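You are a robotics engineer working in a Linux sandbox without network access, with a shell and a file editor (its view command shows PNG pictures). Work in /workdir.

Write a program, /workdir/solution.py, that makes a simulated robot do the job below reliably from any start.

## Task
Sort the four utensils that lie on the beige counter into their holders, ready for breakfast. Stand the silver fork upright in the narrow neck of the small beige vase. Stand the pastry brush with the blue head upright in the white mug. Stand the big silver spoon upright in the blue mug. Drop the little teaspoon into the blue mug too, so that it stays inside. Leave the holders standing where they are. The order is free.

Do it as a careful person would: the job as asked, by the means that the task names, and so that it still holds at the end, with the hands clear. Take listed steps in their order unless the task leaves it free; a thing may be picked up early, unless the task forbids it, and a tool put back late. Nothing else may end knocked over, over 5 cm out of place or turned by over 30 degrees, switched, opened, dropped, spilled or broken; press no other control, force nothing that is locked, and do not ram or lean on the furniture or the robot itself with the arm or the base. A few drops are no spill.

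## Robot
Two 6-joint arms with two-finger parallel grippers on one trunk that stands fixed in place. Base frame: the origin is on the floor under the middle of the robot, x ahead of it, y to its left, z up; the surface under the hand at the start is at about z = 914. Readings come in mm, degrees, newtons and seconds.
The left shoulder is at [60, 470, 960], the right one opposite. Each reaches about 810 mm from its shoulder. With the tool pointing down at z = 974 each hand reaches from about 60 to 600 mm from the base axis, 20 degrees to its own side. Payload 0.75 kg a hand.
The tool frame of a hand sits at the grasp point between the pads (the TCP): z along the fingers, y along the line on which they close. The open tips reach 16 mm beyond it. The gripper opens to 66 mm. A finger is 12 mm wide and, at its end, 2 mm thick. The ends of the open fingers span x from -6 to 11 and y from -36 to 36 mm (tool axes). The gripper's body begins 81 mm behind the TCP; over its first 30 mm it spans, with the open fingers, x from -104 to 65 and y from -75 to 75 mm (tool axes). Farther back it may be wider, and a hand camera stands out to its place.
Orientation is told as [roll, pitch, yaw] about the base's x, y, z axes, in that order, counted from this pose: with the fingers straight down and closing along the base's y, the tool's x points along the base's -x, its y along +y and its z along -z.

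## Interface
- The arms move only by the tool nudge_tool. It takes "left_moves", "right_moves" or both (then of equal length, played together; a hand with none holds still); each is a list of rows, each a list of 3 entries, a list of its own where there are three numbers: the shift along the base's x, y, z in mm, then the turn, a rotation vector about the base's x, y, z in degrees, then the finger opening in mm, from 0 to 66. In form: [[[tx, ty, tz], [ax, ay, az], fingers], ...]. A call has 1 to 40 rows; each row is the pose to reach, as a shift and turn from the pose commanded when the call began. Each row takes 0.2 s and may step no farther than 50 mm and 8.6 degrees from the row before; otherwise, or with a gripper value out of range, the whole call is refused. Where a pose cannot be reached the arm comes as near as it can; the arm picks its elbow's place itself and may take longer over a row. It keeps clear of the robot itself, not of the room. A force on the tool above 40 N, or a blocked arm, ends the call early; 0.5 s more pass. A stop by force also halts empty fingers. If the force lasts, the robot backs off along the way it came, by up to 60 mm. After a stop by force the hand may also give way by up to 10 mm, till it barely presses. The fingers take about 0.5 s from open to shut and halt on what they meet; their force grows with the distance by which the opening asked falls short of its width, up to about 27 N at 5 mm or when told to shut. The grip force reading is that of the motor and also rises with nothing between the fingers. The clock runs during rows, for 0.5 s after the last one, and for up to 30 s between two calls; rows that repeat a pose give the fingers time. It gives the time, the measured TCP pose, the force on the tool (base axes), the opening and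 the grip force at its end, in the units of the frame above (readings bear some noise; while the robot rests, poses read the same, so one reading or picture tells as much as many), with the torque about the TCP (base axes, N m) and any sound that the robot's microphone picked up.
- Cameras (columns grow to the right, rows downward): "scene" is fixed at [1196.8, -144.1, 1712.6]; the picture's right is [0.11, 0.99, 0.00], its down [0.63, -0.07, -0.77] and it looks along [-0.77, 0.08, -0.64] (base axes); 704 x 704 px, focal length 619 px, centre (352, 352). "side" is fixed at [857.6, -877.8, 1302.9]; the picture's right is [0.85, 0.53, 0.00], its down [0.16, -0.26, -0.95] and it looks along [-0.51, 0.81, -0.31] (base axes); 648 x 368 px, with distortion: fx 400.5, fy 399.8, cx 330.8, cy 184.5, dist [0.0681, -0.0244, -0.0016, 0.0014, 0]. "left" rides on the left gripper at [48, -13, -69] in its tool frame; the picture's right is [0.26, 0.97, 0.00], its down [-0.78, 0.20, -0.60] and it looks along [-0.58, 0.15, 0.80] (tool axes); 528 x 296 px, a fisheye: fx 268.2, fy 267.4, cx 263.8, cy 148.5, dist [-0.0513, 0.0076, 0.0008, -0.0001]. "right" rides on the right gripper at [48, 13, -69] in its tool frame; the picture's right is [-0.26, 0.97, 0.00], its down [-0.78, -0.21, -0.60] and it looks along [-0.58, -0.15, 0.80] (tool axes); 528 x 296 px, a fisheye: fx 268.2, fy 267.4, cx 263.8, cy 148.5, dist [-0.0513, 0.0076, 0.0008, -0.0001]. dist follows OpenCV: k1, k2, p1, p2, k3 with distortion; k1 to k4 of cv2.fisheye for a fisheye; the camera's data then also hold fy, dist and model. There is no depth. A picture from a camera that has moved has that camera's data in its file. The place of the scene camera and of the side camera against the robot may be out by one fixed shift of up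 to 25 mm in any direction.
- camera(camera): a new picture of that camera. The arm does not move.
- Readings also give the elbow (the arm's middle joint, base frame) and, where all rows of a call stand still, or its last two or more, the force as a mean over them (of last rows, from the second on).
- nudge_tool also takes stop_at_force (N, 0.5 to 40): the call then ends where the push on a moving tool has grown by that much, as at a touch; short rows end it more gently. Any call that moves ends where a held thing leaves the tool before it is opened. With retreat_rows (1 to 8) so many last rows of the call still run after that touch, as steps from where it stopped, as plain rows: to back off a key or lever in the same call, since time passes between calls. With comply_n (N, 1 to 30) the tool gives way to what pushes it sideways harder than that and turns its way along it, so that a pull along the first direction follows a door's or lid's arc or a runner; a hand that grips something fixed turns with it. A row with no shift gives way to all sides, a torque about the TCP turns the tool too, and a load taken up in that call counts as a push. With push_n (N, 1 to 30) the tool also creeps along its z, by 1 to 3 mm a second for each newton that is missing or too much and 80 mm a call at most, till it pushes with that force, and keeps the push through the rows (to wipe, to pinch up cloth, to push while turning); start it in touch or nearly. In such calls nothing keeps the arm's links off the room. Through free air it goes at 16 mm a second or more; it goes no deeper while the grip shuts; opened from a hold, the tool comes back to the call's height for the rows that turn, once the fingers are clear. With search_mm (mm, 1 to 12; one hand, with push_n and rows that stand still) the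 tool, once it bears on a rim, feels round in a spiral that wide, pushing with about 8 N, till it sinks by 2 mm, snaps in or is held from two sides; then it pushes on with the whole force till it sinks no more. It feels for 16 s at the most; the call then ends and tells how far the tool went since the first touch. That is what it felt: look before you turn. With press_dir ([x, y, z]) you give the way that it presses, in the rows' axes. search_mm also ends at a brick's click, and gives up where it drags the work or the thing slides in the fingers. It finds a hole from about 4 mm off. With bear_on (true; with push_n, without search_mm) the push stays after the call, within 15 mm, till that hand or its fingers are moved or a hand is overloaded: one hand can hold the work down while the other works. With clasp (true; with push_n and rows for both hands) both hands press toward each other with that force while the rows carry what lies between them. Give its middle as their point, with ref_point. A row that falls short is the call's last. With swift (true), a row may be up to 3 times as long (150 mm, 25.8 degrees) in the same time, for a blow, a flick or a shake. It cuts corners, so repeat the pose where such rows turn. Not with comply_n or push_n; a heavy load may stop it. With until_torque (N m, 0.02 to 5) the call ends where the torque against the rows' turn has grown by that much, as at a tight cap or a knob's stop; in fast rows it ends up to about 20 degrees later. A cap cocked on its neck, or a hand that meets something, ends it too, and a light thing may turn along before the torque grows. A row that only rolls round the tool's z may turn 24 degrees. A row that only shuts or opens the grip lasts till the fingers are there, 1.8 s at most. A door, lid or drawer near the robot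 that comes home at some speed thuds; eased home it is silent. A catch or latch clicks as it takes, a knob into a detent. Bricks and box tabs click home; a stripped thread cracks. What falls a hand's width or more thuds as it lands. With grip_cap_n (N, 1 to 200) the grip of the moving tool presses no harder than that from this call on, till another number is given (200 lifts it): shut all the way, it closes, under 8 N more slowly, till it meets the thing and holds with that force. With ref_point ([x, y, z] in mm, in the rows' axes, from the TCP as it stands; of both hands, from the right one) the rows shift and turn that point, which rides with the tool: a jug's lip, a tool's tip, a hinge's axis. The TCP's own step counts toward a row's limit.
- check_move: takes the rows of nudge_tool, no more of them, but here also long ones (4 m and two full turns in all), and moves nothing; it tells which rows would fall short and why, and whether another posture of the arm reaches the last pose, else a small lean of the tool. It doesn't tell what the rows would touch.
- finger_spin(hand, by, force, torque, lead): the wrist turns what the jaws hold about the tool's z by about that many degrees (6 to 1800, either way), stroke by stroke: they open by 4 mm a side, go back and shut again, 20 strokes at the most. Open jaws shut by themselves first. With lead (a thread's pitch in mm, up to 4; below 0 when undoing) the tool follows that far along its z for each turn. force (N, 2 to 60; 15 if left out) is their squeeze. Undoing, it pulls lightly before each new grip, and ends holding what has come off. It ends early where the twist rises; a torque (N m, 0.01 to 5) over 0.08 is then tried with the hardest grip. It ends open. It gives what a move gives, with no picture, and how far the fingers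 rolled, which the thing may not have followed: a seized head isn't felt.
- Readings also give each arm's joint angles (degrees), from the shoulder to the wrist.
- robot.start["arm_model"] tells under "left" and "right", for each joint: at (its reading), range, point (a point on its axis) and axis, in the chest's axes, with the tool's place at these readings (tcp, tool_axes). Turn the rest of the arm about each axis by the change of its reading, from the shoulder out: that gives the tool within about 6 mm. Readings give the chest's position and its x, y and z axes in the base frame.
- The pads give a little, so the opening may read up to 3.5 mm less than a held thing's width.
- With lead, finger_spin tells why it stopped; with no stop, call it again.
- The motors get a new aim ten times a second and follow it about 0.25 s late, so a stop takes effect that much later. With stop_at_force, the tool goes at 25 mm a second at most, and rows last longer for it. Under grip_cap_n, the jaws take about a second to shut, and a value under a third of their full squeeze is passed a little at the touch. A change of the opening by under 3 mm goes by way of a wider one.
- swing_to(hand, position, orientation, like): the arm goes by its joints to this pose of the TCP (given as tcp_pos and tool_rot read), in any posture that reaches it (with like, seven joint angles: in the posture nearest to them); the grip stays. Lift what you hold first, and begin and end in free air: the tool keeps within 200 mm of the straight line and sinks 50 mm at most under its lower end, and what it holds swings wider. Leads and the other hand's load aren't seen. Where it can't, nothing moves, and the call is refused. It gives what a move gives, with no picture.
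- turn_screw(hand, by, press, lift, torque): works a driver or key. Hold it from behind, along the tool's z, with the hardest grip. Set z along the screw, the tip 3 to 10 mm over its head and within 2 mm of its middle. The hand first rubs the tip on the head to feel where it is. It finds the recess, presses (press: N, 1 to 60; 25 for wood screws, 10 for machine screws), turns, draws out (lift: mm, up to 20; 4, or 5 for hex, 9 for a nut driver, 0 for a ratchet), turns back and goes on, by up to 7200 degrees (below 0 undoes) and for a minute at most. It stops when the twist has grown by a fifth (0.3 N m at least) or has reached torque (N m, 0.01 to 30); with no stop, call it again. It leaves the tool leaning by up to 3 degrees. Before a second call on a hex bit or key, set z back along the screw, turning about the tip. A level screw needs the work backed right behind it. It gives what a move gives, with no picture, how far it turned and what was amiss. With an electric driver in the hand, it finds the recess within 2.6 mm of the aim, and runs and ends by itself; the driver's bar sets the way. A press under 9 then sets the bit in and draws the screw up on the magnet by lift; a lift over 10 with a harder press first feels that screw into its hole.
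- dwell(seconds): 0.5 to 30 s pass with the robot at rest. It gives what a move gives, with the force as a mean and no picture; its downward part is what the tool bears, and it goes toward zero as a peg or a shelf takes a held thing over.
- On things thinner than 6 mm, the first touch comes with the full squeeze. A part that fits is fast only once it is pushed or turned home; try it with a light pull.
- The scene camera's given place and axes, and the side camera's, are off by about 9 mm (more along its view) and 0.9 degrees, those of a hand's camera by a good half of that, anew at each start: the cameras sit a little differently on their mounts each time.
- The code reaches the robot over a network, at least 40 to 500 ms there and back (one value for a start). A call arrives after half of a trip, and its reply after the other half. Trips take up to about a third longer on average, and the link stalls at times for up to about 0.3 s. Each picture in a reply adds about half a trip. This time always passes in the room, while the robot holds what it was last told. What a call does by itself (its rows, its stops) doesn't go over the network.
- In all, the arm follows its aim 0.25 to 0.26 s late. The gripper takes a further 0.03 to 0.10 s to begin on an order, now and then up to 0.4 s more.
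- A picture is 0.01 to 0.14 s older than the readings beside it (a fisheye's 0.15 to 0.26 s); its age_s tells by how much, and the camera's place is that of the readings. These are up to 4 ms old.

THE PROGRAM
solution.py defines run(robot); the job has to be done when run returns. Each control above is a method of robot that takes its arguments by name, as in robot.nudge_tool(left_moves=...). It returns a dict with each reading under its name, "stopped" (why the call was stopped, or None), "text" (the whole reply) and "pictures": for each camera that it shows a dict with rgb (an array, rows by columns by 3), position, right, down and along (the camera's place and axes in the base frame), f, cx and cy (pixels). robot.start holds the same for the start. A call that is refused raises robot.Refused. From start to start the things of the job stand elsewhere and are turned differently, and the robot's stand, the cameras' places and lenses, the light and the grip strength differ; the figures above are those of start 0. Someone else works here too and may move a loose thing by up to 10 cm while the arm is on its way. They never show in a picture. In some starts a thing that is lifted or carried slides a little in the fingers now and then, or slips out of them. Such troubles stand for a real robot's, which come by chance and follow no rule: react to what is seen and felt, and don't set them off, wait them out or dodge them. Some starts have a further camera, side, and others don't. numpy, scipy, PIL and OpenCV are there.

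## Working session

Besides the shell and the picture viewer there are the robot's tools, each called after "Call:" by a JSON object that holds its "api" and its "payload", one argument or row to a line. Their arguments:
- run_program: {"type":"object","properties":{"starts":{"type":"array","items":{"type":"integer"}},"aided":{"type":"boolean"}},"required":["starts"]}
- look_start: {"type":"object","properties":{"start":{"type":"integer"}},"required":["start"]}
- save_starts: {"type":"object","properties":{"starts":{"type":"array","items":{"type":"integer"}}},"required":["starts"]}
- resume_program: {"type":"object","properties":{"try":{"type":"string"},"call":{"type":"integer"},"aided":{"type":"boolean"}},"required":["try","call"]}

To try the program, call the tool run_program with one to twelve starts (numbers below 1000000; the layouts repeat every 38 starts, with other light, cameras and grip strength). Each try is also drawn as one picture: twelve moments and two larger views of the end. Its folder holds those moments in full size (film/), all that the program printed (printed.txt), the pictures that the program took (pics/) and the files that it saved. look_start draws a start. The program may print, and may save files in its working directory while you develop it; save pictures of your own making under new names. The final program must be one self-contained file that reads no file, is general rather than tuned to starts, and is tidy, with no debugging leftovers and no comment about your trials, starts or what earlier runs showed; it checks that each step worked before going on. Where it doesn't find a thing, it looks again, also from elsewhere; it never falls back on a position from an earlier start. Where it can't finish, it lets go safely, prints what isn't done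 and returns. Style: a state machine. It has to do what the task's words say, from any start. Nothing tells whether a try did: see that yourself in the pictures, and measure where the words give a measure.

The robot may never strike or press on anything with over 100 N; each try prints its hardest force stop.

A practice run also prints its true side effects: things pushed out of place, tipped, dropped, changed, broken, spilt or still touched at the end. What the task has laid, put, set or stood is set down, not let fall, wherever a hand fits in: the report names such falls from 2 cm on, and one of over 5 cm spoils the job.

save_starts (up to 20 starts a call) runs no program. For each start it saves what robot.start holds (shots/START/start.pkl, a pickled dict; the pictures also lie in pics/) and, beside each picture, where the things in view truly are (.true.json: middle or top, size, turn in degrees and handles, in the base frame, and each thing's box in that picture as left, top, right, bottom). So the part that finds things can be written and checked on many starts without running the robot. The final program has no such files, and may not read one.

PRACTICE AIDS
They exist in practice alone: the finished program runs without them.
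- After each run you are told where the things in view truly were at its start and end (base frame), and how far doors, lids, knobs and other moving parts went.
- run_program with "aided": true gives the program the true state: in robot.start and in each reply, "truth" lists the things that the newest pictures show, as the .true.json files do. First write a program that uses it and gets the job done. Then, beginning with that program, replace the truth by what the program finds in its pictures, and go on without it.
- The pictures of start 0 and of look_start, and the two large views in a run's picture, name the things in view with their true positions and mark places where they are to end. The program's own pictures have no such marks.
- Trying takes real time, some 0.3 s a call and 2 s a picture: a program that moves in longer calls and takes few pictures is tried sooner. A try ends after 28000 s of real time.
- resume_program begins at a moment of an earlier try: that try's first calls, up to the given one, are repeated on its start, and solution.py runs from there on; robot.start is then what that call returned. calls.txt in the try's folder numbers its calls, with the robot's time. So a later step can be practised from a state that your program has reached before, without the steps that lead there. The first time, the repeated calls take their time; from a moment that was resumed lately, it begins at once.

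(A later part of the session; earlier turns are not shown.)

```bash
cd /workdir && cat src/e_plan.py src/f_body.py
```

```text
# ------------------------------------------------------------------ planning

LOWEST = np.array([-100.0, -60.0, 26.0, -166.0, 17.0, -166.0])
HIGHEST = np.array([100.0, 66.0, 150.0, 166.0, 118.0, 166.0])
HOME = np.array([0.0, -19.0, 91.0, 0.0, 108.0, 0.0])
WIDE, AJAR = 66.0, 46.0
NEVER = 1e6
CHANCES = np.random.default_rng(0)


@dataclass
class Table:
    """What is known of the things on the counter."""
    edge: float = 0.0
    holders: dict = field(default_factory=dict)
    handles: dict = field(default_factory=dict)
    lying: dict = field(default_factory=dict)
    standing: dict = field(default_factory=dict)

    def solids(self, but=None):
        return [place + np.r_[HOLDERS[name].body, HOLDERS[name].rim[0]]
                for name, place in self.holders.items() if name != but]

    def has_room(self, name, place):
        """Whether a holder could stand there, beside the others."""
        return all(norm(place - self.holders[other]) > HOLDERS[name].radius + HOLDERS[other].radius - 8
                   for other in self.holders if other != name)

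    def obstacles(self, but=None, robot=()):
        posts = [(0.0, 0.0, 40.0, 2000.0)] + [(*place[:2], radius, COUNTER + top) for name, place in self.holders.items()
                                              for radius, top in HOLDERS[name].posts]
        balls = [placed(Pose(self.holders[name], about(2, yaw)), HANDLE) for name, yaw in self.handles.items()]
        balls += [placed(pose, UTENSILS[name].balls) for name, pose in {**self.lying, **self.standing}.items() if name != but]
        return Obstacles(np.array(posts), np.concatenate(balls + list(robot) + [[[0.0, 0.0, 0.0, 0.0]]]))


@dataclass
class Obstacles:
    posts: np.ndarray
    balls: np.ndarray

    def gap_to_balls(self, balls):
        apart = cdist(balls.reshape(-1, 4)[:, :3], self.balls[:, :3]) - self.balls[:, 3]
        return (apart.min(-1).reshape(balls.shape[:-1]) - balls[..., 3]).min(-1)

    def gap(self, balls):
        """The least distance from a set of balls (or a stack of sets) to an obstacle."""
        aside = norm(balls[..., None, :2] - self.posts[:, :2]) - self.posts[:, 2]
        over = balls[..., 2:3] - self.posts[:, 3]
        apart = np.hypot(np.maximum(aside, 0), np.maximum(over, 0)) + np.minimum(np.maximum(aside, over), 0)
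        return np.minimum((apart.min(-1) - balls[..., 3]).min(-1), self.gap_to_balls(balls))


def headroom(balls):
    return (balls[..., 2] - balls[..., 3]).min(-1) - COUNTER


def lack(amount, wanted, least):
    """A cost that is 0 down to the wanted amount, 1 at the least and forbidding below it."""
    return np.where(amount < least, NEVER, np.clip((wanted - amount) / (wanted - least), 0, None) ** 2)


def strain(q):
    """The cost of postures near the joints' limits, the full stretch or the wrist's singularity."""
    return lack(np.minimum(q - LOWEST, HIGHEST - q).min(-1), 16.0, 0.0)


def posture_cost(hand, pose, on_tool, obstacles, wanted=25.0, least=6.0):
    """Joint angles for a stack of tool poses, and what they cost in strain and closeness."""
    q = inverse(hand, pose)
    cost = strain(q)
    usable = cost < NEVER
    if usable.any():
        balls = np.concatenate([placed(pose[usable], on_tool), arm_balls(hand, q[usable])], -2)
        beyond_fingers = balls[:, 2 * len(FINGER):]
        cost[usable] += 3 * lack(obstacles.gap(balls), wanted, least) + lack(headroom(beyond_fingers), 20.0, 5.0)
    return q, cost


def slanted(tilt, roll, facing):
    """A tool's axes in a utensil's: pointing at its face, tilted toward its foot, rolled about its length."""
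    return about(0, roll) @ about(1, tilt) @ about(2, facing) @ TOOL_DOWN


def pick_poses(name, lying, options):
    """Tool poses with the fingertips on the counter astride the utensil."""
    station, tilt, roll, facing = options
    R = about(2, bearing(lying.R[:, 0])) @ slanted(tilt, roll, facing)
    spine = lying.point(np.zeros(3)) + UTENSILS[name].spine(station) @ lying.R.T
    height = 16 * -R[..., 2, 2] + 5 * abs(R[..., 2, 0]) + (AJAR / 2 + 2) * abs(R[..., 2, 1])
    return Pose(spine + R[..., 2] * ((COUNTER + height - spine[..., 2]) / R[..., 2, 2])[..., None], R)


def above(hand, pose, height):
    """The pose raised from the counter and, higher up, drawn a little toward the shoulder."""
    return pose.shifted(height * UP + 0.25 * max(0.0, height - 30) * unit((SHOULDER[hand] - pose.p) * [1, 1, 0]))


def pick_costs(hand, name, lying, options, obstacles):
    poses = pick_poses(name, lying, options)
    cost = np.max([posture_cost(hand, above(hand, poses, height), hand_balls(AJAR), obstacles, 22.0, 4.0)[1]
                   for height in (0.0, 30.0, 80.0)], axis=0)
    return poses, cost + (options[2] / 12) ** 2 + (options[1] / 50) ** 4


def stand_poses(name, place, held, stances):
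    """Tool poses that stand the utensil as it is held, and how far off the floor the fingers must let it go."""
    grip = held.inverse()
    tool = leaning(name, place, stances, 1.5) @ Pose(grip.p[..., None, :], grip.R[..., None, :, :])
    drop = np.maximum(COUNTER + HOLDERS[UTENSILS[name].holder].height + 18 - tool.p[..., 2], 0)
    return tool.shifted(drop[..., None] * UP), drop


def hover_rise(name):
    holder = HOLDERS[UTENSILS[name].holder]
    return holder.height - holder.floor + 22.0


def withdrawn(pose, distance):
    return pose.shifted(-distance * pose.R[..., 2])


def backed_off(pose, distance):
    return pose.shifted(distance * (0.2 * UP - unit(pose.R[..., 2] * [1, 1, 0.6])))


def all_stances(name):
    return np.array([(azimuth, *stance) for azimuth in range(0, 360, 10) for stance in UTENSILS[name].stances], float).T


def stand_costs(hand, name, table, held, stances):
    """What each stance costs, for one way of holding the utensil or for a stack of them."""
    place, obstacles = table.holders[UTENSILS[name].holder], table.obstacles(name)
    poses, drop = stand_poses(name, place, held, stances)
    flat = Pose(poses.p.reshape(-1, 3), poses.R.reshape(-1, 3, 3))
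    stages = (flat, flat.shifted(hover_rise(name) / 2 * UP), flat.shifted(hover_rise(name) * UP), backed_off(flat, 50.0))
    cost = np.max([posture_cost(hand, stage, hand_balls(AJAR), obstacles, 22.0, 5.0)[1] for stage in stages], axis=0)
    own = np.concatenate([placed(leaning(name, place, stances).shifted(rise * UP), UTENSILS[name].balls) for rise in (0, 30, 60)], 1)
    crowding = np.clip(1 - obstacles.gap_to_balls(own) / 14, 0, None) ** 2
    return cost.reshape(drop.shape) + stances[3] + 2 * crowding + lack(-drop, 0.0, -40.0 if name == "teaspoon" else -17.0)


def least_stand_costs(hand, name, table, held):
    return stand_costs(hand, name, table, held, all_stances(name)).min(-1)


def neck_grips(name):
    """Ways to take a utensil in the air by its neck, as poses of the utensil in the tool's axes."""
    tilt, roll, facing = choices((0, 10, 20, 30, 40), (0, 180), (0, 180))
    shape = UTENSILS[name]
    return Pose(np.tile(shape.spine(shape.neck), (len(tilt), 1)), slanted(tilt, roll, facing)).inverse()


@dataclass
class Pick:
    cost: float
    hand: str
    option: np.ndarray


def plan_pick(name, lying, table, detours=True, whim=0.0):
    """The best way to pick: so that the hand can stand the utensil, else hand it over, else lay it elsewhere.

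    With some whim, it is one of the nearly best ways.
    """
    neck, obstacles = UTENSILS[name].neck, table.obstacles(name)
    routes = [((neck - 6, neck), lambda hand, held: least_stand_costs(hand, name, table, held))]
    if detours:
        routes += [((neck - 62, neck - 52), lambda hand, held: 4 + least_stand_costs(OTHER[hand], name, table, neck_grips(name)).min()),
                   (np.linspace(20, neck, 6), lambda hand, held: 12.0)]
    best = Pick(NEVER, "", np.zeros(4))
    for stations, onward in routes:
        options = choices(stations, np.arange(-40, 46, 10), (-20, -10, 0, 10, 20), (0, 180))
        for hand in HANDS:
            poses, cost = pick_costs(hand, name, lying, options, obstacles)
            cost += (neck - options[0]) / 100 + CHANCES.uniform(0, whim, len(cost))
            few = np.argsort(cost)[:min(80, (cost < best.cost).sum())]
            if len(few):
                total = cost[few] + onward(hand, poses[few].inverse() @ lying)
                if total.min() < best.cost:
                    best = Pick(total.min(), hand, options[:, few[total.argmin()]])
        if best.cost < 4:
            break
    return best


def plan_set_down(hand, name, held, table, count):
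    """A tool pose that lays the utensil on a free spot, if possible one from which it can be stood."""
    shape, obstacles = UTENSILS[name], table.obstacles(name)
    places = CHANCES.uniform([table.edge + 110, -550, -180], [720, 550, 180], (1500, 3))
    lying = lying_at(shape, held.R[2, 2] > 0)(places)
    tool = lying @ held.inverse()
    tool = tool.shifted(np.maximum(-headroom(placed(tool, hand_balls(AJAR))), 1.0)[:, None] * UP)
    cost = lack(obstacles.gap(placed(lying, shape.balls)), 70.0, 20.0) + np.max(
        [posture_cost(hand, above(hand, tool, height), hand_balls(AJAR), obstacles)[1] for height in (0.0, 80.0)], axis=0)
    few = [k for k in np.argsort(cost)[:count] if cost[k] < NEVER]
    if not few:
        return None
    return tool[min(few, key=lambda k: cost[k] + min(50.0, plan_pick(name, lying[k], table, False).cost))]


def plan_handover(giver, name, held, table, now):
    """Where the giver presents the utensil, and how the other hand is to hold it."""
    taker, obstacles, count = OTHER[giver], table.obstacles(name), 40000
    grips = neck_grips(name)
    onward = least_stand_costs(taker, name, table, grips)
    which = CHANCES.integers(len(onward), size=count)
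    giving = Pose(CHANCES.uniform([table.edge + 90, -200, 1080], [620, 200, 1250], (count, 3)),
                  Rotation.random(count, random_state=CHANCES).as_matrix())
    taking = giving @ held @ grips[which].inverse()
    cost = onward[which] + strain(inverse(giver, giving)) + strain(inverse(taker, taking))
    cost += (giving.p[:, 2] - 1080) / 300 + lack(giving.p[:, 0] - table.edge, 200.0, 60.0)
    cost += abs(inverse(giver, giving) - now).sum(1) / 600
    few = np.argsort(cost)[:400]
    giving, taking, cost = giving[few], taking[few], cost[few]
    carried = np.concatenate([hand_balls(AJAR), placed(held, UTENSILS[name].balls)])
    for back in (0.0, 70.0):
        cost += posture_cost(giver, withdrawn(giving, back), carried, obstacles, 70.0, 35.0)[1]
        cost += posture_cost(taker, withdrawn(taking, back), hand_balls(AJAR), obstacles, 70.0, 35.0)[1]
    one, other = placed(giving, hand_balls(AJAR))[:, :, None], placed(taking, hand_balls(AJAR))[:, None]
    gaps = norm(one[..., :3] - other[..., :3]) - one[..., 3] - other[..., 3]
    cost += 2 * lack(gaps.min((1, 2)), 35.0, 12.0) + 2 * lack(gaps[:, 2 * len(FINGER):, 2 * len(FINGER):].min((1, 2)), 130.0, 50.0)
    best = cost.argmin()
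    return (giving[best], grips[which[few[best]]]) if cost[best] < NEVER else None


def plan_look(hand, camera_on_tool, targets, obstacles, dislike):
    """Joint angles from which the hand's camera sees the targets; dislike(direction, distance) rates viewpoints."""
    count, middle = 3000, targets.mean(0)
    azimuth, elevation, distance, roll = CHANCES.uniform([-180, 12, 200, -25], [180, 85, 520, 25], (count, 4)).T
    outward = cosd(elevation)[:, None] * heading(azimuth) + sind(elevation)[:, None] * UP
    axes = frame(-outward, heading(azimuth + 90)) @ about(2, roll + 180 * (np.arange(count) % 2))
    camera = Pose(middle + distance[:, None] * outward, axes)
    tool = camera @ camera_on_tool.inverse()
    cost = dislike(outward, distance) + strain(inverse(hand, tool))
    few = np.argsort(cost)[:300]
    q, closeness = posture_cost(hand, tool[few], hand_balls(WIDE), obstacles, 80.0, 40.0)
    cost = cost[few] + closeness + lack(headroom(placed(tool[few], hand_balls(WIDE))), 90.0, 50.0)
    for target in targets:
        line = target + unit(camera.p[few] - target)[:, None] * np.linspace(50, distance[few], 20).T[..., None]
        cost += 1.5 * (obstacles.gap(np.concatenate([line, np.zeros_like(line[..., :1])], -1)) < 3)
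    return q[cost.argmin()] if cost.min() < NEVER else None


def plan_path(hand, start, goal, on_tool, obstacles, edge):
    """Joint angles to pass through on a clear way, preferably with the hand beyond x = edge; None if there is none."""
    ends = np.array([start, goal])
    tools = forward(hand, ends)
    inward = unit((SHOULDER[hand] - tools.p) * [1, 1, 0])
    nodes = [ends] + [inverse(hand, tools.shifted(up * UP + back * inward))
                      for up in (0, 50, 110, 180) for back in (0, 60, 150) if up or back]
    share = CHANCES.uniform(0, 1, (40, 1))
    nodes = np.concatenate(nodes + [start + share * (goal - start) + CHANCES.normal([0, -15, 0, 0, 0, 0], [12, 15, 20, 20, 20, 20], (40, 6))])
    nodes = nodes[(strain(nodes) < NEVER) | (np.arange(len(nodes)) < 2)]

    def gaps(q):
        balls = robot_balls(hand, q, on_tool)
        return np.minimum(obstacles.gap(balls), headroom(balls))

    def trouble(a, b):
        q = np.linspace(a, b, 8 + int(abs(b - a) @ [0.5, 0.5, 0.4, 0.15, 0.2, 0.1]))
        places, gap = forward(hand, q).p, gaps(q)
        allowed = (at_ends - 2 + 0.3 * cdist(places, tools.p)).min(1)
        if (gap < np.minimum(allowed - 12, 10)).any():
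            return NEVER
        return 25 * np.maximum(np.minimum(allowed, 45) - gap, 0).max() + 2 * np.maximum(edge - places[:, 0], 0).max()

    at_ends, tried = gaps(ends), set()
    lengths = 25 + norm((nodes[:, None] - nodes) * [3, 3, 2, 1, 1, 0.7])
    while True:
        total, before = dijkstra(lengths, indices=0, return_predecessors=True)
        if total[1] >= NEVER:
            return None
        way = [1]
        while way[0]:
            way.insert(0, before[way[0]])
        untried = [leg for leg in zip(way, way[1:]) if leg not in tried]
        if not untried:
            return nodes[way[1:]]
        for a, b in untried:
            lengths[a, b] = lengths[b, a] = lengths[a, b] + trouble(nodes[a], nodes[b])
            tried |= {(a, b), (b, a)}


# -------------------------------------------------------------------- motion

# Each joint sags by its load and sticks by its friction: (per metre of lever, fixed), in degrees.
SAG = np.array([[0.0, 1.2, 0.0, 4.0, 2.5, 0.0], [0.0, 0.0, 0.35, 0.0, 0.0, 0.0]])
FRICTION = np.array([[0.0, 0.5, 0.0, 1.8, 0.0, 0.0], [0.15, 0.47, 0.4, 0.1, 0.2, 0.17]])
MOST_TRIM = 1.3


class Halted(Exception):
    """A move could not be made, or ended early."""


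def lag(hand, q, sense):
    """How far the soft joints rest from their command, after a move in the given sense."""
    elbow, wrist, forearm = arm_joints(hand, q)
    hand_lever = 110 * forward(hand, q).R[..., 2]
    weight = np.cross(hand_lever, -UP)
    levers = np.zeros(q.shape)
    levers[..., 1] = ((elbow + 2 * wrist + hand_lever - 3 * SHOULDER[hand]) * heading(q[..., 0])).sum(-1)
    levers[..., 3] = (weight * forearm[..., 0]).sum(-1)
    levers[..., 4] = (weight * (forearm @ about(0, q[..., 3]))[..., 1]).sum(-1)
    levers /= 1000
    return SAG[0] * levers + SAG[1] - sense * (FRICTION[0] * abs(levers) + FRICTION[1])


def row_sizes(poses, step, angle):
    """The steps between poses, in units of the longest that is allowed."""
    turned = norm(turn_vector(poses.R[1:] @ np.swapaxes(poses.R[:-1], -1, -2)))
    return np.maximum(norm(np.diff(poses.p, axis=0)) / step, turned / angle)


class Arm:
    """One arm's command, and what is known of how its joints follow it."""

    def __init__(self, hand, reading):
        self.hand, self.opening = hand, WIDE
        self.reset(reading)

    def reset(self, reading):
        self.q = inverse(self.hand, read_pose(reading, self.hand))
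        self.sense, self.trim, self.glides = np.zeros(6), np.zeros(6), 0
        self.command = forward(self.hand, self.q - lag(self.hand, self.q, 0.0))

    def rows(self, aims, step):
        """Commands that take the joints through the aims, slowly at the ends of each leg."""
        here, rows = self.q, [inverse(self.hand, self.command)]
        for aim in aims:
            need = max(20 * row_sizes(forward(self.hand, np.linspace(here, aim, 21)), step, 7.0).max(),
                       abs(aim - here).max() / 9)
            count = int(need) + (3 if need > 1 else 1)
            speed = np.minimum(np.minimum(np.arange(count), np.arange(count)[::-1]) + 1, 3)
            q = here + (np.cumsum(speed) / speed.sum())[:, None] * (aim - here)
            self.sense = np.where(abs(aim - here) > 0.15, np.sign(aim - here), self.sense)
            rows.extend(q - lag(self.hand, q, self.sense) - self.trim)
            here = aim
        counts = row_sizes(forward(self.hand, np.array(rows)), 42.0, 7.8).astype(int) + 1
        return np.concatenate([np.linspace(a, b, count + 1)[1:] for a, b, count in zip(rows, rows[1:], counts)])

    def surprise(self):
        return self.q - inverse(self.hand, self.command) - lag(self.hand, self.q, self.sense)

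    def learn_trim(self):
        self.trim = np.where(self.sense != 0, np.clip(self.surprise(), -MOST_TRIM, MOST_TRIM), self.trim)

    def learn_command(self):
        """The command is known only by reckoning; a long move in free air shows where it really is."""
        self.glides += 1
        self.command = forward(self.hand, inverse(self.hand, self.command) + max(0.8 / self.glides, 0.15) * self.surprise())
        self.learn_trim()


class Body:
    """The robot's arms and cameras, with all poses corrected by the calibration."""

    def __init__(self, robot):
        self.robot, self.reading = robot, robot.start
        self.calibration = Calibration(robot.start)
        self.arms = {hand: Arm(hand, robot.start) for hand in HANDS}

    def joints(self, hand):
        return self.arms[hand].q + self.calibration.offsets(hand)

    def tool(self, hand):
        return forward(hand, self.joints(hand))

    def width(self, hand):
        return self.reading[f"{hand}_grip_width"]

    def holds(self, hand):
        return self.arms[hand].opening == 0 and self.width(hand) > 0.8

    def balls(self, hand):
        return robot_balls(hand, self.joints(hand), hand_balls(self.width(hand)))

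    def view(self, camera, picture):
        view = View(camera, picture)
        view.robot = np.concatenate([self.balls(hand) for hand in HANDS if hand != camera])
        if camera in HANDS:
            view.joints = inverse(camera, view.stated @ self.calibration.mount[camera].inverse())
        view.pose = self.calibration.camera_pose(view)
        return view

    def look(self, *cameras):
        return [self.view(camera, self.robot.camera(camera=camera)["pictures"][camera]) for camera in cameras]

    def learn(self, views):
        """Improve the calibration by these views, and bring their poses up to date."""
        for view in views:
            if view.name in HANDS:
                self.calibration.learn(view)
        for view in views:
            view.pose = self.calibration.camera_pose(view)

    def play(self, rows):
        """Send each arm through its rows of commanded joint angles, and let it come to rest."""
        arms = [self.arms[hand] for hand in rows]
        count, done = max(map(len, rows.values())) + 2, 0
        poses = {hand: forward(hand, q[np.minimum(np.arange(count), len(q) - 1)]) for hand, q in rows.items()}
        while done < count:
            turns = {arm.hand: turn_vector(poses[arm.hand].R[done:done + 40] @ arm.command.R.T) for arm in arms}
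            length = min(int(np.argmax(np.r_[norm(turned) > 165, True])) for turned in turns.values())
            moves = {f"{arm.hand}_moves": [[(p - arm.command.p).tolist(), turned.tolist(), arm.opening] for p, turned
                                           in zip(poses[arm.hand].p[done:], turns[arm.hand][:length])] for arm in arms}
            try:
                self.reading = self.robot.nudge_tool(**moves)
            except self.robot.Refused as refusal:
                raise Halted(f"refused: {refusal}")
            done += length
            for hand, arm in self.arms.items():
                arm.q = inverse(hand, read_pose(self.reading, hand))
                arm.command = poses[hand][done - 1] if hand in rows else arm.command
            if self.reading["stopped"] or any(norm(forward(arm.hand, arm.q).p - arm.command.p) > 80 for arm in arms):
                for arm in arms:
                    arm.reset(self.reading)
                raise Halted(self.reading["stopped"] or "the arm fell short")

    def glide(self, ways):
        """Move through free air, each hand by way of its list of joint angles."""
        far = [hand for hand, way in ways.items() if abs(way[-1] - self.joints(hand)).max() > 20]
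        for hand in far:
            self.arms[hand].trim = np.zeros(6)
        self.play({hand: self.arms[hand].rows(way - self.calibration.offsets(hand), 34.0) for hand, way in ways.items()})
        for hand in far:
            self.arms[hand].learn_command()

    def nudge(self, hand, pose):
        """A short, slow move that may end in touch with something."""
        q = inverse(hand, pose)
        if (np.maximum(LOWEST - q, q - HIGHEST) > 9).any() or norm(forward(hand, q).p - pose.p) > 1:
            raise Halted("a pose is out of reach")
        self.play({hand: self.arms[hand].rows([q - self.calibration.offsets(hand)], 12.0)})

    def reach(self, hand, pose, tolerance, tries):
        """A short move in free air, repeated till the tool is within the tolerance (a degree counts as a mm)."""
        for _ in range(tries):
            tool = self.tool(hand)
            if norm(tool.p - pose.p) + norm(turn_vector(tool.R @ pose.R.T)) < tolerance:
                break
            self.nudge(hand, pose)
            self.arms[hand].learn_trim()

    def grip(self, hand, *openings):
        """Stop pressing on anything, then set the fingers to one opening after the other."""
        arm = self.arms[hand]
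        arm.sense = np.zeros(6)
        rest = arm.rows([arm.q], 12.0)
        self.play({hand: rest})
        for arm.opening in openings:
            self.play({hand: rest[[-1, -1]]})
```

```bash
cd /workdir && cat src/g_job.py
```

```text
# ------------------------------------------------------------------- the job

SURVEY = np.array([[46, 30, 38, -59, 96, -147], [25, 28, 37, 45, 66, 78], [38, 11, 62, 10, 47, 131],
                   [-1, 9, 56, 41, 87, 94], [9, -14, 107, 60, 59, 117]], float)
MIRROR = np.array([-1, 1, 1, -1, 1, -1])
CLEAR_HOLDER, CLEAR_LYING, CLEAR_HELD, CLEAR_STANDING = 0.32, 0.44, 0.25, 0.3
FAMILIAR = 0.72  # a thing that is where it was expected need only be this part as clear
MOST_VISITS, MOST_SEARCHES = 9, 3


class Job:
    """A state machine: each state is a method that returns the next state."""

    def __init__(self, robot):
        self.body, self.table = Body(robot), Table()
        self.name = self.hand = self.held = self.option = None
        self.visits, self.searches, self.reviewed = Counter(), Counter(), False
        self.stances, self.unseen, self.handled, self.abandoned = {}, set(), set(), set()

    def run(self):
        state = self.survey
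        while state:
            self.visits[state.__name__, self.name] += 1
            if self.visits[state.__name__, self.name] > MOST_VISITS and state != self.choose:
                state = self.give_up
            try:
                state = state()
            except Halted as reason:
                print(f"Interrupted in {state.__name__}: {reason}")
                state = self.recover

    # ---- moving

    def obstacles(self, hand):
        other = [self.body.balls(OTHER[hand])]
        if self.held is not None and hand != self.hand:
            other.append(placed(self.body.tool(self.hand) @ self.held, UTENSILS[self.name].balls))
        return self.table.obstacles(robot=other)

    def travel(self, hand, goal):
        on_tool, edge = hand_balls(max(self.body.width(hand), self.body.arms[hand].opening)), 0.0
        if self.held is not None and hand == self.hand:
            on_tool, edge = np.concatenate([on_tool, placed(self.held, UTENSILS[self.name].balls)]), self.table.edge + 80
        for _ in range(3):
            way = plan_path(hand, self.body.joints(hand), goal, on_tool, self.obstacles(hand), edge)
            if way is not None:
                return self.body.glide({hand: way})
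        raise Halted("no clear way")

    def go_home(self, hand):
        if abs(self.body.joints(hand) - HOME).max() > 8:
            self.travel(hand, HOME)

    def look_at(self, hand, targets, dislike):
        """Bring a free hand's camera to where it sees the targets; False if there is no such place."""
        self.body.arms[hand].opening = WIDE
        camera = self.body.calibration.camera_on_tool(hand)
        goal = plan_look(hand, camera, targets, self.obstacles(hand), dislike)
        if goal is not None:
            self.travel(hand, goal)
        return goal is not None

    # ---- seeing

    def around(self, place, reach, step):
        return Chart(step, (max(place[0] - reach, self.table.edge), place[1] - reach), place[:2] + reach)

    def whole_counter(self, step):
        return Chart(step, (self.table.edge, -750.0), (930.0, 750.0))

    def place(self, name):
        """Where the utensil's holder stands."""
        return self.table.holders[UTENSILS[name].holder]

    def note_holder(self, name, place, views):
        """Record where a holder stands; True if that is news."""
        table, before = self.table, self.table.holders.get(name)
        table.holders[name] = place
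        for utensil in table.standing:
            if UTENSILS[utensil].holder == name and before is not None:
                table.standing[utensil] = table.standing[utensil].shifted(place - before)
        moved = before is None or norm(place - before) > 12
        if moved and HOLDERS[name] is MUG:
            table.handles[name] = find_handle(views, place, table.solids())
        return moved

    def track_holders(self, views):
        """Bring the holders' places up to date; gives the names of those seen and of those that moved."""
        seen, moved = set(), set()
        for name, place in list(self.table.holders.items()):
            solids, least = self.table.solids(name), FAMILIAR * CLEAR_HOLDER
            found = fit_holder(name, views, place[:2], solids)
            if found.quality < CLEAR_HOLDER and found.seen > 0.4:
                elsewhere = find_holder(name, views, self.around(place, 170, 2.0), solids)
                if elsewhere.quality > CLEAR_HOLDER and self.table.has_room(name, elsewhere.pose.p):
                    found = elsewhere
            if found.quality > least and found.seen > 0.4:
                seen.add(name)
                if self.note_holder(name, found.pose.p, views):
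                    moved.add(name)
        return seen, moved

    def find_missing(self, views):
        table = self.table
        for name in HOLDERS:
            if name not in table.holders:
                found = find_holder(name, views, self.whole_counter(2.0), table.solids())
                if found.quality > CLEAR_HOLDER and table.has_room(name, found.pose.p):
                    self.note_holder(name, found.pose.p, views)
        names = [name for name in UTENSILS if name not in table.lying and (name not in table.standing or name in self.unseen)]
        if names:
            found = find_lying(names, views, self.whole_counter(3.0), table.solids(), table.lying, self.sides(*names))
            for name in names:
                if found[name].quality > CLEAR_LYING:
                    table.lying[name] = found[name].pose
                    table.standing.pop(name, None)
                    self.unseen.discard(name)

    def sides(self, *names):
        """Whether these utensils can lie face down."""
        return (False, True) if self.handled & set(names) else (False,)

    def see_lying(self, views):
        """Measure the utensil where it was last seen; False if it isn't there."""
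        lying = self.table.lying[self.name]
        found = fit_lying(self.name, views, place_of(self.name, lying), self.table.solids(), lying.R[2, 2] < 0)
        if found.quality > FAMILIAR * CLEAR_LYING:
            self.table.lying[self.name] = found.pose
        return found.quality

    def see_held(self, views):
        """Measure how the utensil sits in the fingers now."""
        name = self.name
        found = fit_held(name, views, self.body.tool(self.hand), self.held, self.place(name), self.table.solids(UTENSILS[name].holder))
        if found.quality > CLEAR_HELD:
            self.held = found.pose
        return found.quality > CLEAR_HELD

    def see_standing(self, name, views):
        found = fit_standing(name, views, self.place(name), self.table.solids(UTENSILS[name].holder), self.stances[name])
        if found.quality > CLEAR_STANDING and found.seen > 0.4:
            self.table.standing[name] = found.pose
            self.unseen.discard(name)
        else:
            self.unseen.add(name)

    # ---- states

    def survey(self):
        """Look at the counter from several postures, which also calibrates arms and cameras."""
        body = self.body
        views = [body.view(camera, body.robot.start["pictures"][camera]) for camera in ("scene", *HANDS)]
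        self.table.edge = counter_edge(views[0])
        body.calibration.set_reference(views.pop(0))
        for right, left in zip(SURVEY, np.roll(SURVEY, 2, 0) * MIRROR):
            body.glide({"right": right[None], "left": left[None]})
            views += body.look(*HANDS)
        body.glide({hand: HOME[None] for hand in HANDS})
        views += body.look("scene")
        body.learn(views)
        self.table.edge = counter_edge(views[-1])
        self.find_missing(views)
        return self.choose

    def choose(self):
        """Look for what is missing, or take the next utensil that can be picked."""
        table, self.name = self.table, None
        left = [name for name in UTENSILS if name not in table.standing and name not in self.abandoned]
        missing = {shape.holder for shape in UTENSILS.values()} - set(table.holders) | set(left) - set(table.lying) | self.unseen
        if any(self.searches[name] < MOST_SEARCHES for name in missing):
            self.searches.update(missing)
            return self.search
        for name in left:
            if name in table.lying and UTENSILS[name].holder in table.holders:
                pick = plan_pick(name, table.lying[name], table, whim=0.5 * max(0, self.visits["approach", name] - 1))
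                if pick.cost < NEVER:
                    self.name, self.hand, self.option = name, pick.hand, pick.option
                    return self.approach
        return self.report if self.reviewed else self.review

    def search(self):
        """Look from new places for whatever isn't found, on the counter and in the holders."""
        views = []
        for hand in HANDS:
            self.go_home(hand)
        views += self.body.look("scene")
        for hand, y in itertools.product(HANDS, (40.0, 330.0)):
            spot = on_counter(CHANCES.normal([520.0, y * SIDE[hand]], 50.0))
            if self.look_at(hand, spot[None], lambda outward, distance: abs(distance - 400) / 100 - 3 * outward[:, 2]):
                views += self.body.look(hand)
            if y > 100:
                self.go_home(hand)
        self.body.learn(views)
        self.track_holders(views)
        for name in list(self.unseen):
            self.see_standing(name, views)
        self.find_missing(views)
        return self.choose

    def pick_pose(self):
        return pick_poses(self.name, self.table.lying[self.name], self.option[:, None])[0]

    def approach(self):
        """Hover over the utensil and make sure that it and the holders are still where they were."""
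        body, table, name, hand = self.body, self.table, self.name, self.hand
        self.reviewed = False
        self.go_home(OTHER[hand])
        body.arms[hand].opening = AJAR
        self.travel(hand, inverse(hand, above(hand, self.pick_pose(), 80.0)))
        views = body.look("scene", hand)
        body.learn(views)
        _, moved = self.track_holders(views)
        before, quality = table.lying[name], self.see_lying(views)
        others = {other: pose for other, pose in table.lying.items() if other != name}
        found = find_lying([name], views, self.around(place_of(name, before), 220, 3.0), table.solids(), others, self.sides(name))[name]
        if found.quality > max(CLEAR_LYING, quality + 0.05):
            table.lying[name] = found.pose
        elif quality < FAMILIAR * CLEAR_LYING:
            del table.lying[name]
            return self.choose
        cost = pick_costs(hand, name, table.lying[name], self.option[:, None], table.obstacles(name))[1][0]
        if moved or cost >= NEVER or norm(table.lying[name].p - before.p) > 15:
            return self.choose
        return self.grasp

    def grasp(self):
        """Look once more from just above, go down astride the utensil, shut and lift."""
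        body, table, name, hand = self.body, self.table, self.name, self.hand
        body.reach(hand, above(hand, self.pick_pose(), 28.0), 4.0, 2)
        views = body.look("scene", hand)
        if self.see_lying(views) < FAMILIAR * CLEAR_LYING or self.track_holders(views[:1])[1]:
            body.reach(hand, above(hand, self.pick_pose(), 80.0), 10.0, 2)
            return self.approach
        pose = self.pick_pose()
        body.reach(hand, pose.shifted(14 * UP), 3.0, 3)
        body.nudge(hand, pose.shifted(-3 * UP))
        body.grip(hand, 0.0)
        self.handled.add(name)
        held = body.tool(hand).inverse() @ table.lying[name]
        if not body.holds(hand):
            body.grip(hand, AJAR)
            body.reach(hand, above(hand, pose, 80.0), 10.0, 2)
            return self.approach
        del table.lying[name]
        self.held = held.shifted([0.0, -held.point(UTENSILS[name].spine(self.option[0]))[1], 0.0])
        body.reach(hand, above(hand, pose, 30.0), 10.0, 1)
        body.reach(hand, above(hand, pose, 80.0), 10.0, 2)
        return self.route

    def route(self):
        """Decide how the utensil in the fingers gets to its holder."""
        name, hand = self.name, self.hand
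        if not self.body.holds(hand):
            return self.recover
        if name in self.abandoned:
            return self.set_down
        stances = all_stances(name)
        cost = stand_costs(hand, name, self.table, self.held, stances)
        if cost.min() < NEVER:
            postures = inverse(hand, stand_poses(name, self.place(name), self.held, stances)[0])
            self.stances[name] = stances[:, np.argmin(cost + abs(postures - self.body.joints(hand)).sum(1) / 1500)]
            return self.carry
        if self.held.inverse().p[0] < UTENSILS[name].neck - 40:
            return self.hand_over
        return self.set_down

    def hand_over(self):
        """Pass the utensil in the air to the other hand, which takes it by the neck."""
        body, name, giver, taker = self.body, self.name, self.hand, OTHER[self.hand]
        plan = plan_handover(giver, name, self.held, self.table, body.joints(giver))
        if plan is None:
            return self.set_down
        giving, grip = plan
        self.travel(giver, inverse(giver, giving))
        body.arms[taker].opening = AJAR

        def taking():
            return body.tool(giver) @ self.held @ grip.inverse()

        self.travel(taker, inverse(taker, withdrawn(taking(), 70.0)))
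        for distance in (70.0, 30.0):
            body.reach(taker, withdrawn(taking(), distance), 4.0, 2)
            if not self.see_held(body.look("scene", taker)) or self.held.inverse().p[0] > UTENSILS[name].neck - 28:
                body.reach(taker, withdrawn(taking(), 70.0), 10.0, 1)
                return self.set_down
        body.reach(taker, taking(), 2.5, 3)
        body.grip(taker, 0.0)
        if not body.holds(taker):
            body.grip(taker, AJAR)
            body.reach(taker, withdrawn(taking(), 70.0), 10.0, 1)
            return self.route
        self.hand, self.held = taker, body.tool(taker).inverse() @ body.tool(giver) @ self.held
        self.held = self.held.shifted([0.0, -self.held.point(UTENSILS[name].spine(UTENSILS[name].neck))[1], 0.0])
        body.grip(giver, AJAR)
        body.reach(giver, withdrawn(body.tool(giver), 70.0), 10.0, 1)
        self.go_home(giver)
        return self.route

    def set_down(self):
        """Lay the utensil on a free spot, to pick it anew."""
        body, name, hand = self.body, self.name, self.hand
        self.go_home(OTHER[hand])
        pose = plan_set_down(hand, name, self.held, self.table, 12)
        if pose is None:
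            raise Halted("no free spot")
        self.travel(hand, inverse(hand, above(hand, pose, 80.0)))
        body.reach(hand, above(hand, pose, 20.0), 4.0, 2)
        body.nudge(hand, pose)
        body.grip(hand, AJAR)
        self.table.lying[name], self.held = pose @ self.held, None
        body.reach(hand, above(hand, pose, 80.0), 10.0, 2)
        return self.choose

    def stand_pose(self, rise):
        """The tool's pose with the utensil's foot so far over the holder's floor, and a little away from the rim."""
        stance = self.stances[self.name]
        poses, drop = stand_poses(self.name, self.place(self.name), self.held, stance[:, None])
        return poses[0].shifted(max(rise - drop[0], min(rise, 0.0)) * UP - np.clip(rise / 4 - 2, 0, 6) * heading(stance[0]))

    def carry(self):
        """Bring the utensil upright over its holder."""
        name, hand = self.name, self.hand
        self.go_home(OTHER[hand])
        goals = [inverse(hand, self.stand_pose(hover_rise(name) + extra)) for extra in (45.0, 30.0, 15.0, 0.0)]
        self.travel(hand, next((goal for goal in goals if strain(goal) < NEVER), goals[-1]))
        return self.watch

    def watch(self):
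        """Bring the other hand's camera to where it sees the utensil and the holder's mouth."""
        tool = self.body.tool(self.hand)
        foot = tool.point(self.held.p)

        def dislike(outward, distance):
            return (((distance - 250) / 150) ** 2 + ((abs(outward @ tool.R[:, 1]) - 0.75) / 0.3) ** 2
                    + ((outward[:, 2] - 0.35) / 0.3) ** 2)

        self.look_at(OTHER[self.hand], np.array([foot - 50 * UP, foot, tool.p + 25 * UP]), dislike)
        return self.aim

    def sight_line_up(self):
        """Look at utensil and holder; True if both are seen."""
        views = self.body.look("scene", OTHER[self.hand])
        seen, _ = self.track_holders(views)
        return self.see_held(views) and UTENSILS[self.name].holder in seen

    def off_line(self, rise):
        """How far the tool is beside where it should be; very far if that place has become unfit."""
        cost = stand_costs(self.hand, self.name, self.table, self.held, self.stances[self.name][:, None])[0]
        return norm((self.stand_pose(rise).p - self.body.tool(self.hand).p)[:2]) if cost < NEVER else NEVER

    def aim(self):
        """Line the utensil's foot up with the holder's mouth."""
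        body, top = self.body, hover_rise(self.name)
        if not body.holds(self.hand):
            return self.recover
        if not self.sight_line_up():
            return self.watch
        if self.off_line(top) > 45:
            return self.route
        body.reach(self.hand, self.stand_pose(top), 4.0, 3)
        return self.lower

    def lower(self):
        """Go down into the holder, and check on the way that the foot is inside."""
        body, hand, top = self.body, self.hand, hover_rise(self.name)
        for rise, tolerance, check in ((top - 15, 3.0, True), (top - 17, 3.0, False), (top - 45, 4.0, False), (28.0, 3.0, True), (8.0, 2.0, False)):
            body.reach(hand, self.stand_pose(rise), tolerance, 3)
            if check:
                self.sight_line_up()
                if self.off_line(rise) > 16:
                    body.reach(hand, body.tool(hand).shifted((top - rise) * UP), 10.0, 2)
                    return self.aim
        body.nudge(hand, self.stand_pose(-3.0))
        return self.release

    def release(self):
        """Let the utensil settle between barely parted fingers, then open them and back off."""
        body, name, hand = self.body, self.name, self.hand
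        self.table.standing[name], self.held = body.tool(hand) @ self.held, None
        self.unseen.add(name)
        body.grip(hand, body.width(hand) + 6.0, AJAR)
        body.reach(hand, backed_off(body.tool(hand), 50.0), 10.0, 2)
        return self.verify

    def verify(self):
        """See that the utensil stands in its holder."""
        views = self.body.look("scene", *HANDS)
        self.track_holders(views)
        self.see_standing(self.name, views)
        return self.choose

    def recover(self):
        """After a stop or a slip: get clear, and go on with the utensil if it is still in the fingers."""
        body = self.body
        if self.held is not None and not body.holds(self.hand):
            self.held = None
        for hand in HANDS:
            if self.held is None or hand != self.hand:
                body.grip(hand, AJAR)
            if headroom(body.balls(hand)[:len(hand_balls(0))]) < 60:
                body.reach(hand, above(hand, body.tool(hand), 60.0), 15.0, 1)
        return self.choose if self.held is None else self.route

    def give_up(self):
        """Leave what has failed too often; a utensil in the fingers is laid on the counter."""
        if self.name is None or self.name in self.abandoned:
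            return self.report
        self.abandoned.add(self.name)
        self.visits.clear()
        return self.choose if self.held is None else self.set_down

    def review(self):
        """With both hands clear, see that everything still stands in its holder."""
        for hand in HANDS:
            self.go_home(hand)
        views = self.body.look("scene", *HANDS)
        self.track_holders(views)
        for name in self.table.standing:
            self.see_standing(name, views)
        self.reviewed = True
        return self.choose

    def report(self):
        for name, shape in UTENSILS.items():
            if name not in self.table.standing or name in self.unseen:
                print(f"Not done: the {name} is not seen in the {shape.holder}.")


def run(robot):
    Job(robot).run()
```

```bash
cd /workdir && cat tmp/lib.py tmp/show.sh tmp/trace.py tmp/widths.py tmp/tilts.py tmp/pics.py tmp/t21.py tmp/fake.py dev/layouts.py dev/variants.py; ls runs/006_start0 runs/006_start0/film
```

```text
import glob, pickle, sys, json, time, os
sys.path.insert(0,'/workdir/tmp')
for _f in sorted(glob.glob('/workdir/src/[a-z]_*.py')): exec(compile(open(_f).read(),_f,'exec'))
from mont import mont
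np.set_printoptions(suppress=True,linewidth=200,precision=2)
def things(T):
    o={}; mugs=sorted([t for t in T if t['name']=='mug'],key=lambda t:t['centre'][1])
    for t in T:
        if 'size' not in t: continue
        d=heading(t['yaw']); c=np.array(t['centre']); n=t['name']
        if n=='mug': n='white mug' if t is mugs[0] else 'blue mug'; c=c-18.3*d
        o[{'small vase':'vase','pastry brush':'brush'}.get(n,n)]=dict(c=c,d=d,yaw=t['yaw'],size=t['size'],raw=t)
    return o
def make_views(L,cal):
    views=[]; last=L[0][2]
    for n,k,r in L:
        if 'right_tcp_pos' in r: last=r
        for name,p in r.get('pictures',{}).items():
            if name=='side': continue
            v=View(name,p); v.q={h:inverse(h,read_pose(last,h)) for h in HANDS}; v.truth=r.get('truth'); v.grip={h:last[h+'_grip_width'] for h in HANDS}
            if name in HANDS: v.joints=v.q[name]=inverse(name,v.stated@cal.mount[name].inverse())
            views.append(v)
    return views
def settle(cal,views):
    for v in views:
        v.pose=cal.camera_pose(v); v.cache={}
        v.robot=np.concatenate([robot_balls(h,v.q[h]+cal.offsets(h),hand_balls(v.grip[h])) for h in HANDS if h!=v.name])
def cached(run):
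    if isinstance(run,int):
        start=pickle.load(open(f'/workdir/shots/{run}/start.pkl','rb')); L=[('start',{},start)]
        start['truth']=json.load(open(f'/workdir/shots/{run}/pics/000_scene.true.json'))['things']
    else: L=pickle.load(open(f'/workdir/runs/{run}/log.pkl','rb')); start=L[0][2]
    cal=Calibration(start); views=make_views(L,cal); f=f'/workdir/tmp/cal_{run}.pkl'
    cal.scene=[v for v in views if v.name=='scene'][0]
    if not os.path.exists(f):
        cal.set_reference(cal.scene)
        for v in views:
            if v.name in HANDS: cal.learn(v)
        pickle.dump((cal.errors,None),open(f,'wb'))
    cal.errors=pickle.load(open(f,'rb'))[0]; settle(cal,views)
    return cal,views,start
def bgr(v): return np.ascontiguousarray(v.rgb[...,::-1])
def draw(im,v,pts,col=(0,255,0),S=1):
    for u in v.project(pts.reshape(-1,3)): 
        if abs(u).max()<3000: cv2.circle(im,(int((u[0]+.5)*S),int((u[1]+.5)*S)),1,col,-1)
def true_table(T):
    O=things(T); t=Table()
    for n,o in O.items():
        if n in HOLDERS:
            t.holders[n]=on_counter(o['c'][:2])
            if 'mug' in n: t.handles[n]=o['yaw']
        else: t.lying[n]=lying_at(UTENSILS[n],False)(np.r_[o['c'][:2],o['yaw']+180*(n=='teaspoon')])
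    return t
def shot_truth(i): return json.load(open(f'/workdir/shots/{i}/pics/000_scene.true.json'))['things']
def load(run):
    L=pickle.load(open(f'/workdir/runs/{run}/log.pkl','rb'))
    n=0; out=[]
    for name,k,r in L:
        if name not in ('start','state','held','standing','played','note'): n+=1
        out.append((n,name,k,r))
    return out
def rgb_of(p):
    return cv2.imdecode(p['rgb'],1) if p['rgb'].ndim<3 else p['rgb']
def views_at(run_or_L,calls):
    """views of the given camera calls, posed with the calibration of the state then"""
    L=load(run_or_L) if isinstance(run_or_L,str) else run_or_L
    cal=Calibration(L[0][3]); last=L[0][3]; out=[]
    nxt={}
    for n,name,k,r in L:
        if name=='state' and n<=max(calls): cal.errors=k['errors']; st=k
    for n,name,k,r in L:
        if 'right_tcp_pos' in r: last=r
        if name=='camera' and n in calls:
            c=k['camera']; p=dict(r['pictures'][c]); p['rgb']=rgb_of(p)
            v=View(c,p); v.q={h:inverse(h,read_pose(last,h)) for h in HANDS}; v.truth=r.get('truth'); v.grip={h:last[h+'_grip_width'] for h in HANDS}; v.n=n
            if c in HANDS: v.joints=v.q[c]=inverse(c,v.stated@cal.mount[c].inverse())
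            out.append(v)
    settle(cal,out)
    return cal,out,st
#!/bin/bash
# show.sh run from to
python - "$@" <<'P'
import sys,re
run=sys.argv[1]; a=int(sys.argv[2]) if len(sys.argv)>2 else 0; b=int(sys.argv[3]) if len(sys.argv)>3 else 9999
n=0
for l in open(f'/workdir/runs/{run}/printed.txt'):
    m=re.match(r'\s*\[(\d+)\]',l)
    if m: n=int(m.group(1))
    if a<=n<=b:
        l=l.rstrip().replace('np.float64','').replace('.0,',',').replace('.0]',']')
        if 'holders {' in l and 'MOVED' not in l:
            u=l.split('unseen')[1].strip()
            if not u: continue
            l='   [%d] unseen %s'%(n,u)
        l=re.sub(r' +',' ',l); l=re.sub(r' real=\d+ cpu=\d+','',l)
        print(l[:200])
P
import sys; sys.path.insert(0,'/workdir/tmp')
from lib import *
run,a,b=sys.argv[1],int(sys.argv[2]),int(sys.argv[3])
L=load(run); cal=Calibration(L[0][3]); np.set_printoptions(precision=1)
for n,name,k,r in L:
    if name=='state': cal.errors=k['errors']
    if name=='nudge_tool': last=r; rows=len(list(k.values())[0])
    if name=='played' and a<=n<=b:
        for h,(c,q) in k.items():
            t=forward(h,q+cal.offsets(h)); tc=forward(h,c+cal.offsets(h))
            print(n,h[0],'rows',rows,'cmd',tc.p,'at',t.p,'q',q,'q-c',q-c,'F',last[h+'_contact_force'])
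import sys; sys.path.insert(0,'/workdir/tmp')
from lib import *
run,a,b=sys.argv[1],int(sys.argv[2]),int(sys.argv[3])
for n,name,k,r in load(run):
    if a<=n<=b and 'left_grip_width' in r: print(n,name,'t',r['time'],'w',r['left_grip_width'],r['right_grip_width'],'f',r['left_grip_force'],r['right_grip_force'],r['stopped'],{q:v for q,v in r.items() if 'sound' in q or 'hear' in q}, [l for l in r['text'].split('\n') if 'thud' in l or 'sound' in l])
import sys; sys.path.insert(0,'/workdir/tmp')
from lib import *
# tilts.py name runs: truth of a utensil from its release on
who=sys.argv[1]; tn={'brush':'pastry brush'}.get(who,who)
for run in sys.argv[2:]:
    try: L=load(run)
    except Exception: continue
    out=[]; on=False; last=None; t=0; prev=None; stance=''
    for n,name,k,r in L:
        t=r.get('time',t)
        if name=='state' and k['state']=='release' and k['name']==who: on=True; t0=t; out=[prev]; last=None
        if name=='standing' and k['name']==who: stance=k['stance'][:3]
        for x in r.get('truth') or []:
            if x['name']==tn:
                prev='(%s,%.0f)'%(x['tilt'],x['yaw'])
                if on and x['tilt']!=last: out.append('[%d]+%.0fs:%s,%.0f z%.0f'%(n,t-t0,x['tilt'],x['yaw'],x['foot_top_z'][1])); last=x['tilt']
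    print(run[4:],stance,' '.join(out))
import sys; sys.path.insert(0,'/workdir/tmp')
from lib import *
# pics.py cols scale run:call,call ...
cols=int(sys.argv[1]); S=float(sys.argv[2]); ims=[]; labs=[]
for a in sys.argv[3:]:
    run,calls=a.split(':'); calls=[int(c) for c in calls.split(',')]
    L=load(run)
    for n,name,k,r in L:
        if name=='camera' and n in calls:
            c=k['camera']; im=np.ascontiguousarray(rgb_of(r['pictures'][c])[...,::-1])
            if c=='scene':
                T=things(L[0][3]['truth']) if L[0][3].get('truth') else None
                v=View(c,{**r['pictures'][c],'rgb':im}); u=v.project(np.array([480.,0,1020])).astype(int)
                x0=int(np.clip(u[0]-264,0,im.shape[1]-528)); y0=int(np.clip(u[1]-148,0,im.shape[0]-296)); im=im[y0:y0+296,x0:x0+528]
            ims.append(im); labs.append(f'{run} {n} {c}')
mont(ims,'/workdir/tmp/m.png',cols,S,labels=labs)
import sys; sys.path.insert(0,'/workdir/tmp')
from lib import *
# t21.py kind name run:call ... : overlay of a logged fit
kind,who=sys.argv[1:3]; ims=[];labs=[]
for a in sys.argv[3:]:
    run,c=a.split(':'); c=int(c); L=load(run)
    k=[k for n,name,k,r in L if name==kind and n==c and k['name']==who][0]
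    cams=[n for n,name,_,r in L if name=='camera' and n<=c][-k['n']:]
    cal,views,st=views_at(L,cams)
    P=Pose(*k['found']); P=Pose(*k['tool'])@P if kind=='held' else P
    for v in views:
        u=v.project(P.point(UTENSILS[who].spine(120.))); H=int(np.clip(120/v.pixel_size(P.p),40,140))
        if not(0<u[0]<v.rgb.shape[1] and 0<u[1]<v.rgb.shape[0]): continue
        S=130/H; M=np.array([[S,0,130-S*u[0]],[0,S,130-S*u[1]]])
        im=cv2.warpAffine(bgr(v),M,(260,260),flags=cv2.INTER_CUBIC); im2=im.copy()
        for p in v.project(P.apply(UTENSILS[who].edge[0])): cv2.circle(im2,tuple((M@np.r_[p,1]).astype(int).tolist()),1,(0,255,0),-1)
        ims.append(np.hstack([im,im2])); labs.append(f'{run[4:]} {v.n} {v.name} q{k["quality"]:.2f}')
mont(ims,'/workdir/tmp/m.png',3,1,labels=labs)
# dry run without physics: kinematic robot, true geometry in place of sight
import sys; sys.path.insert(0,'/workdir/tmp')
exec(open('/workdir/solution.py').read())
from lib import true_table, shot_truth
import lib
class Fake:
    class Refused(Exception): pass
    def __init__(s,i):
        s.start=pickle.load(open(f'/workdir/shots/{i}/start.pkl','rb')); s.cmd={h:read_pose(s.start,h) for h in HANDS}; s.w={h:66 for h in HANDS}; s.t=0; s.T=true_table(shot_truth(i)); s.q={}
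    def nudge_tool(s,**k):
        for h in HANDS:
            if h+'_moves' in k:
                R=k[h+'_moves']; assert 0<len(R)<=40; P=[s.cmd[h]]+[s.cmd[h].adjusted(np.r_[r[0],r[1]]) for r in R]
                for a,b in zip(P,P[1:]): assert norm(a.p-b.p)<=50 and norm(turn_vector(a.R@b.R.T))<=8.6,(norm(a.p-b.p),norm(turn_vector(a.R@b.R.T)))
                s.cmd[h]=P[-1]; s.w[h]=max(R[-1][2],5)
        s.t+=.5+.2*len(R); r={'time':s.t,'stopped':None}
        for h in HANDS:
            qc=inverse(h,s.cmd[h]); fr=abs(lag(h,qc,np.ones(6))-lag(h,qc,0.)); mid=qc+lag(h,qc,0.); s.q[h]=np.clip(s.q.get(h,mid),mid-fr,mid+fr); P=forward(h,s.q[h]); r[h+'_tcp_pos']=P.p; r[h+'_tool_rot']=Rotation.from_matrix(P.R@TOOL_DOWN).as_euler('xyz',degrees=True); r[h+'_grip_width']=s.w[h]; r[h+'_contact_force']=0
        return r
def dry(i):
    F=Fake(i); G=globals()
    Body.look=lambda s,*c:[View('scene',F.start['pictures']['scene']) for _ in c]; Body.learn=lambda s,v:None; Calibration.set_reference=lambda s,v:None
    G['counter_edge']=lambda v:min(p.p[0] for p in F.T.lying.values())-30
    def fm(job,v): job.table.holders=F.T.holders; job.table.handles=F.T.handles; job.table.lying={n:Pose(p.p,p.R) for n,p in F.T.lying.items()}
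    Job.find_missing=fm; Job.track_holders=lambda j,v:(set(j.table.holders),set())
    G['find_lying']=lambda names,*a:{n:Sighting(Pose(F.T.lying[n].p,F.T.lying[n].R),.7,2) for n in names}
    G['fit_lying']=lambda n,*a:Sighting(Pose(F.T.lying[n].p,F.T.lying[n].R),.7,2)
    G['fit_held']=lambda n,v,t,h,p,s:Sighting(h,.7,2)
    last={}
    rel=Job.release
    def release(j): last[j.name]=j.body.tool(j.hand)@j.held; return rel(j)
    Job.release=release
    G['fit_standing']=lambda n,*a:Sighting(last[n],.7,2)
    try: _run(Proxy(F))
    finally: Job.release=rel
for i in sys.argv[1:]: print('=====',i); dry(int(i))
VASES = np.array([[688.0, -122.0], [613.0, 125.0], [615.0, 122.0], [580.0, 58.0], [666.0, 62.0], [617.0, 21.0], [536.0, -53.0], [670.0, 125.0], [590.0, -2.0], [674.0, 134.0], [670.0, -155.0], [685.0, 151.0], [520.0, 15.0], [630.0, 22.0], [577.0, 14.0], [555.0, 27.0], [609.0, -128.0], [631.0, 34.0], [604.0, -13.0], [645.0, -69.0]])
def layout(robot):
    c = [t["centre"][:2] for t in robot.start["truth"] if t["name"] == "small vase"][0]
    return int(norm(VASES - c).argmin())
VASES = np.array([[688.0, -122.0], [613.0, 125.0], [615.0, 122.0], [580.0, 58.0], [666.0, 62.0], [617.0, 21.0], [536.0, -53.0], [670.0, 125.0], [590.0, -2.0], [674.0, 134.0], [670.0, -155.0], [685.0, 151.0], [520.0, 15.0], [630.0, 22.0], [577.0, 14.0], [555.0, 27.0], [609.0, -128.0], [631.0, 34.0], [604.0, -13.0], [645.0, -69.0]])
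def layout(robot):
    c = [t["centre"][:2] for t in robot.start["truth"] if t["name"] == "small vase"][0]
    return int(norm(VASES - c).argmin())
def variant(robot):
    i = layout(robot)
    UTENSILS['fork'].stances = [[(3, 180, 0)], [(7, 0, 0)], [(1, 180, 0)], [(12, 0, 0)]][i % 4]
    UTENSILS['spoon'].stances = [[(5, 180, 0)], [(8, 0, 0)], [(2, 180, 0)], [(12, 0, 0)], [(9, 180, 0)], [(5, 0, 0)]][i % 6]
    print('VARIANT', i, UTENSILS['fork'].stances, UTENSILS['spoon'].stances)
runs/006_start0:
calls.txt
film
film.png
log.pkl
pics
printed.txt
solution.py

runs/006_start0/film:
00_0s.png
01_57s.png
02_119s.png
03_195s.png
04_275s.png
05_377s.png
06_452s.png
07_493s.png
08_517s.png
09_594s.png
10_649s.png
11_713s.png
```

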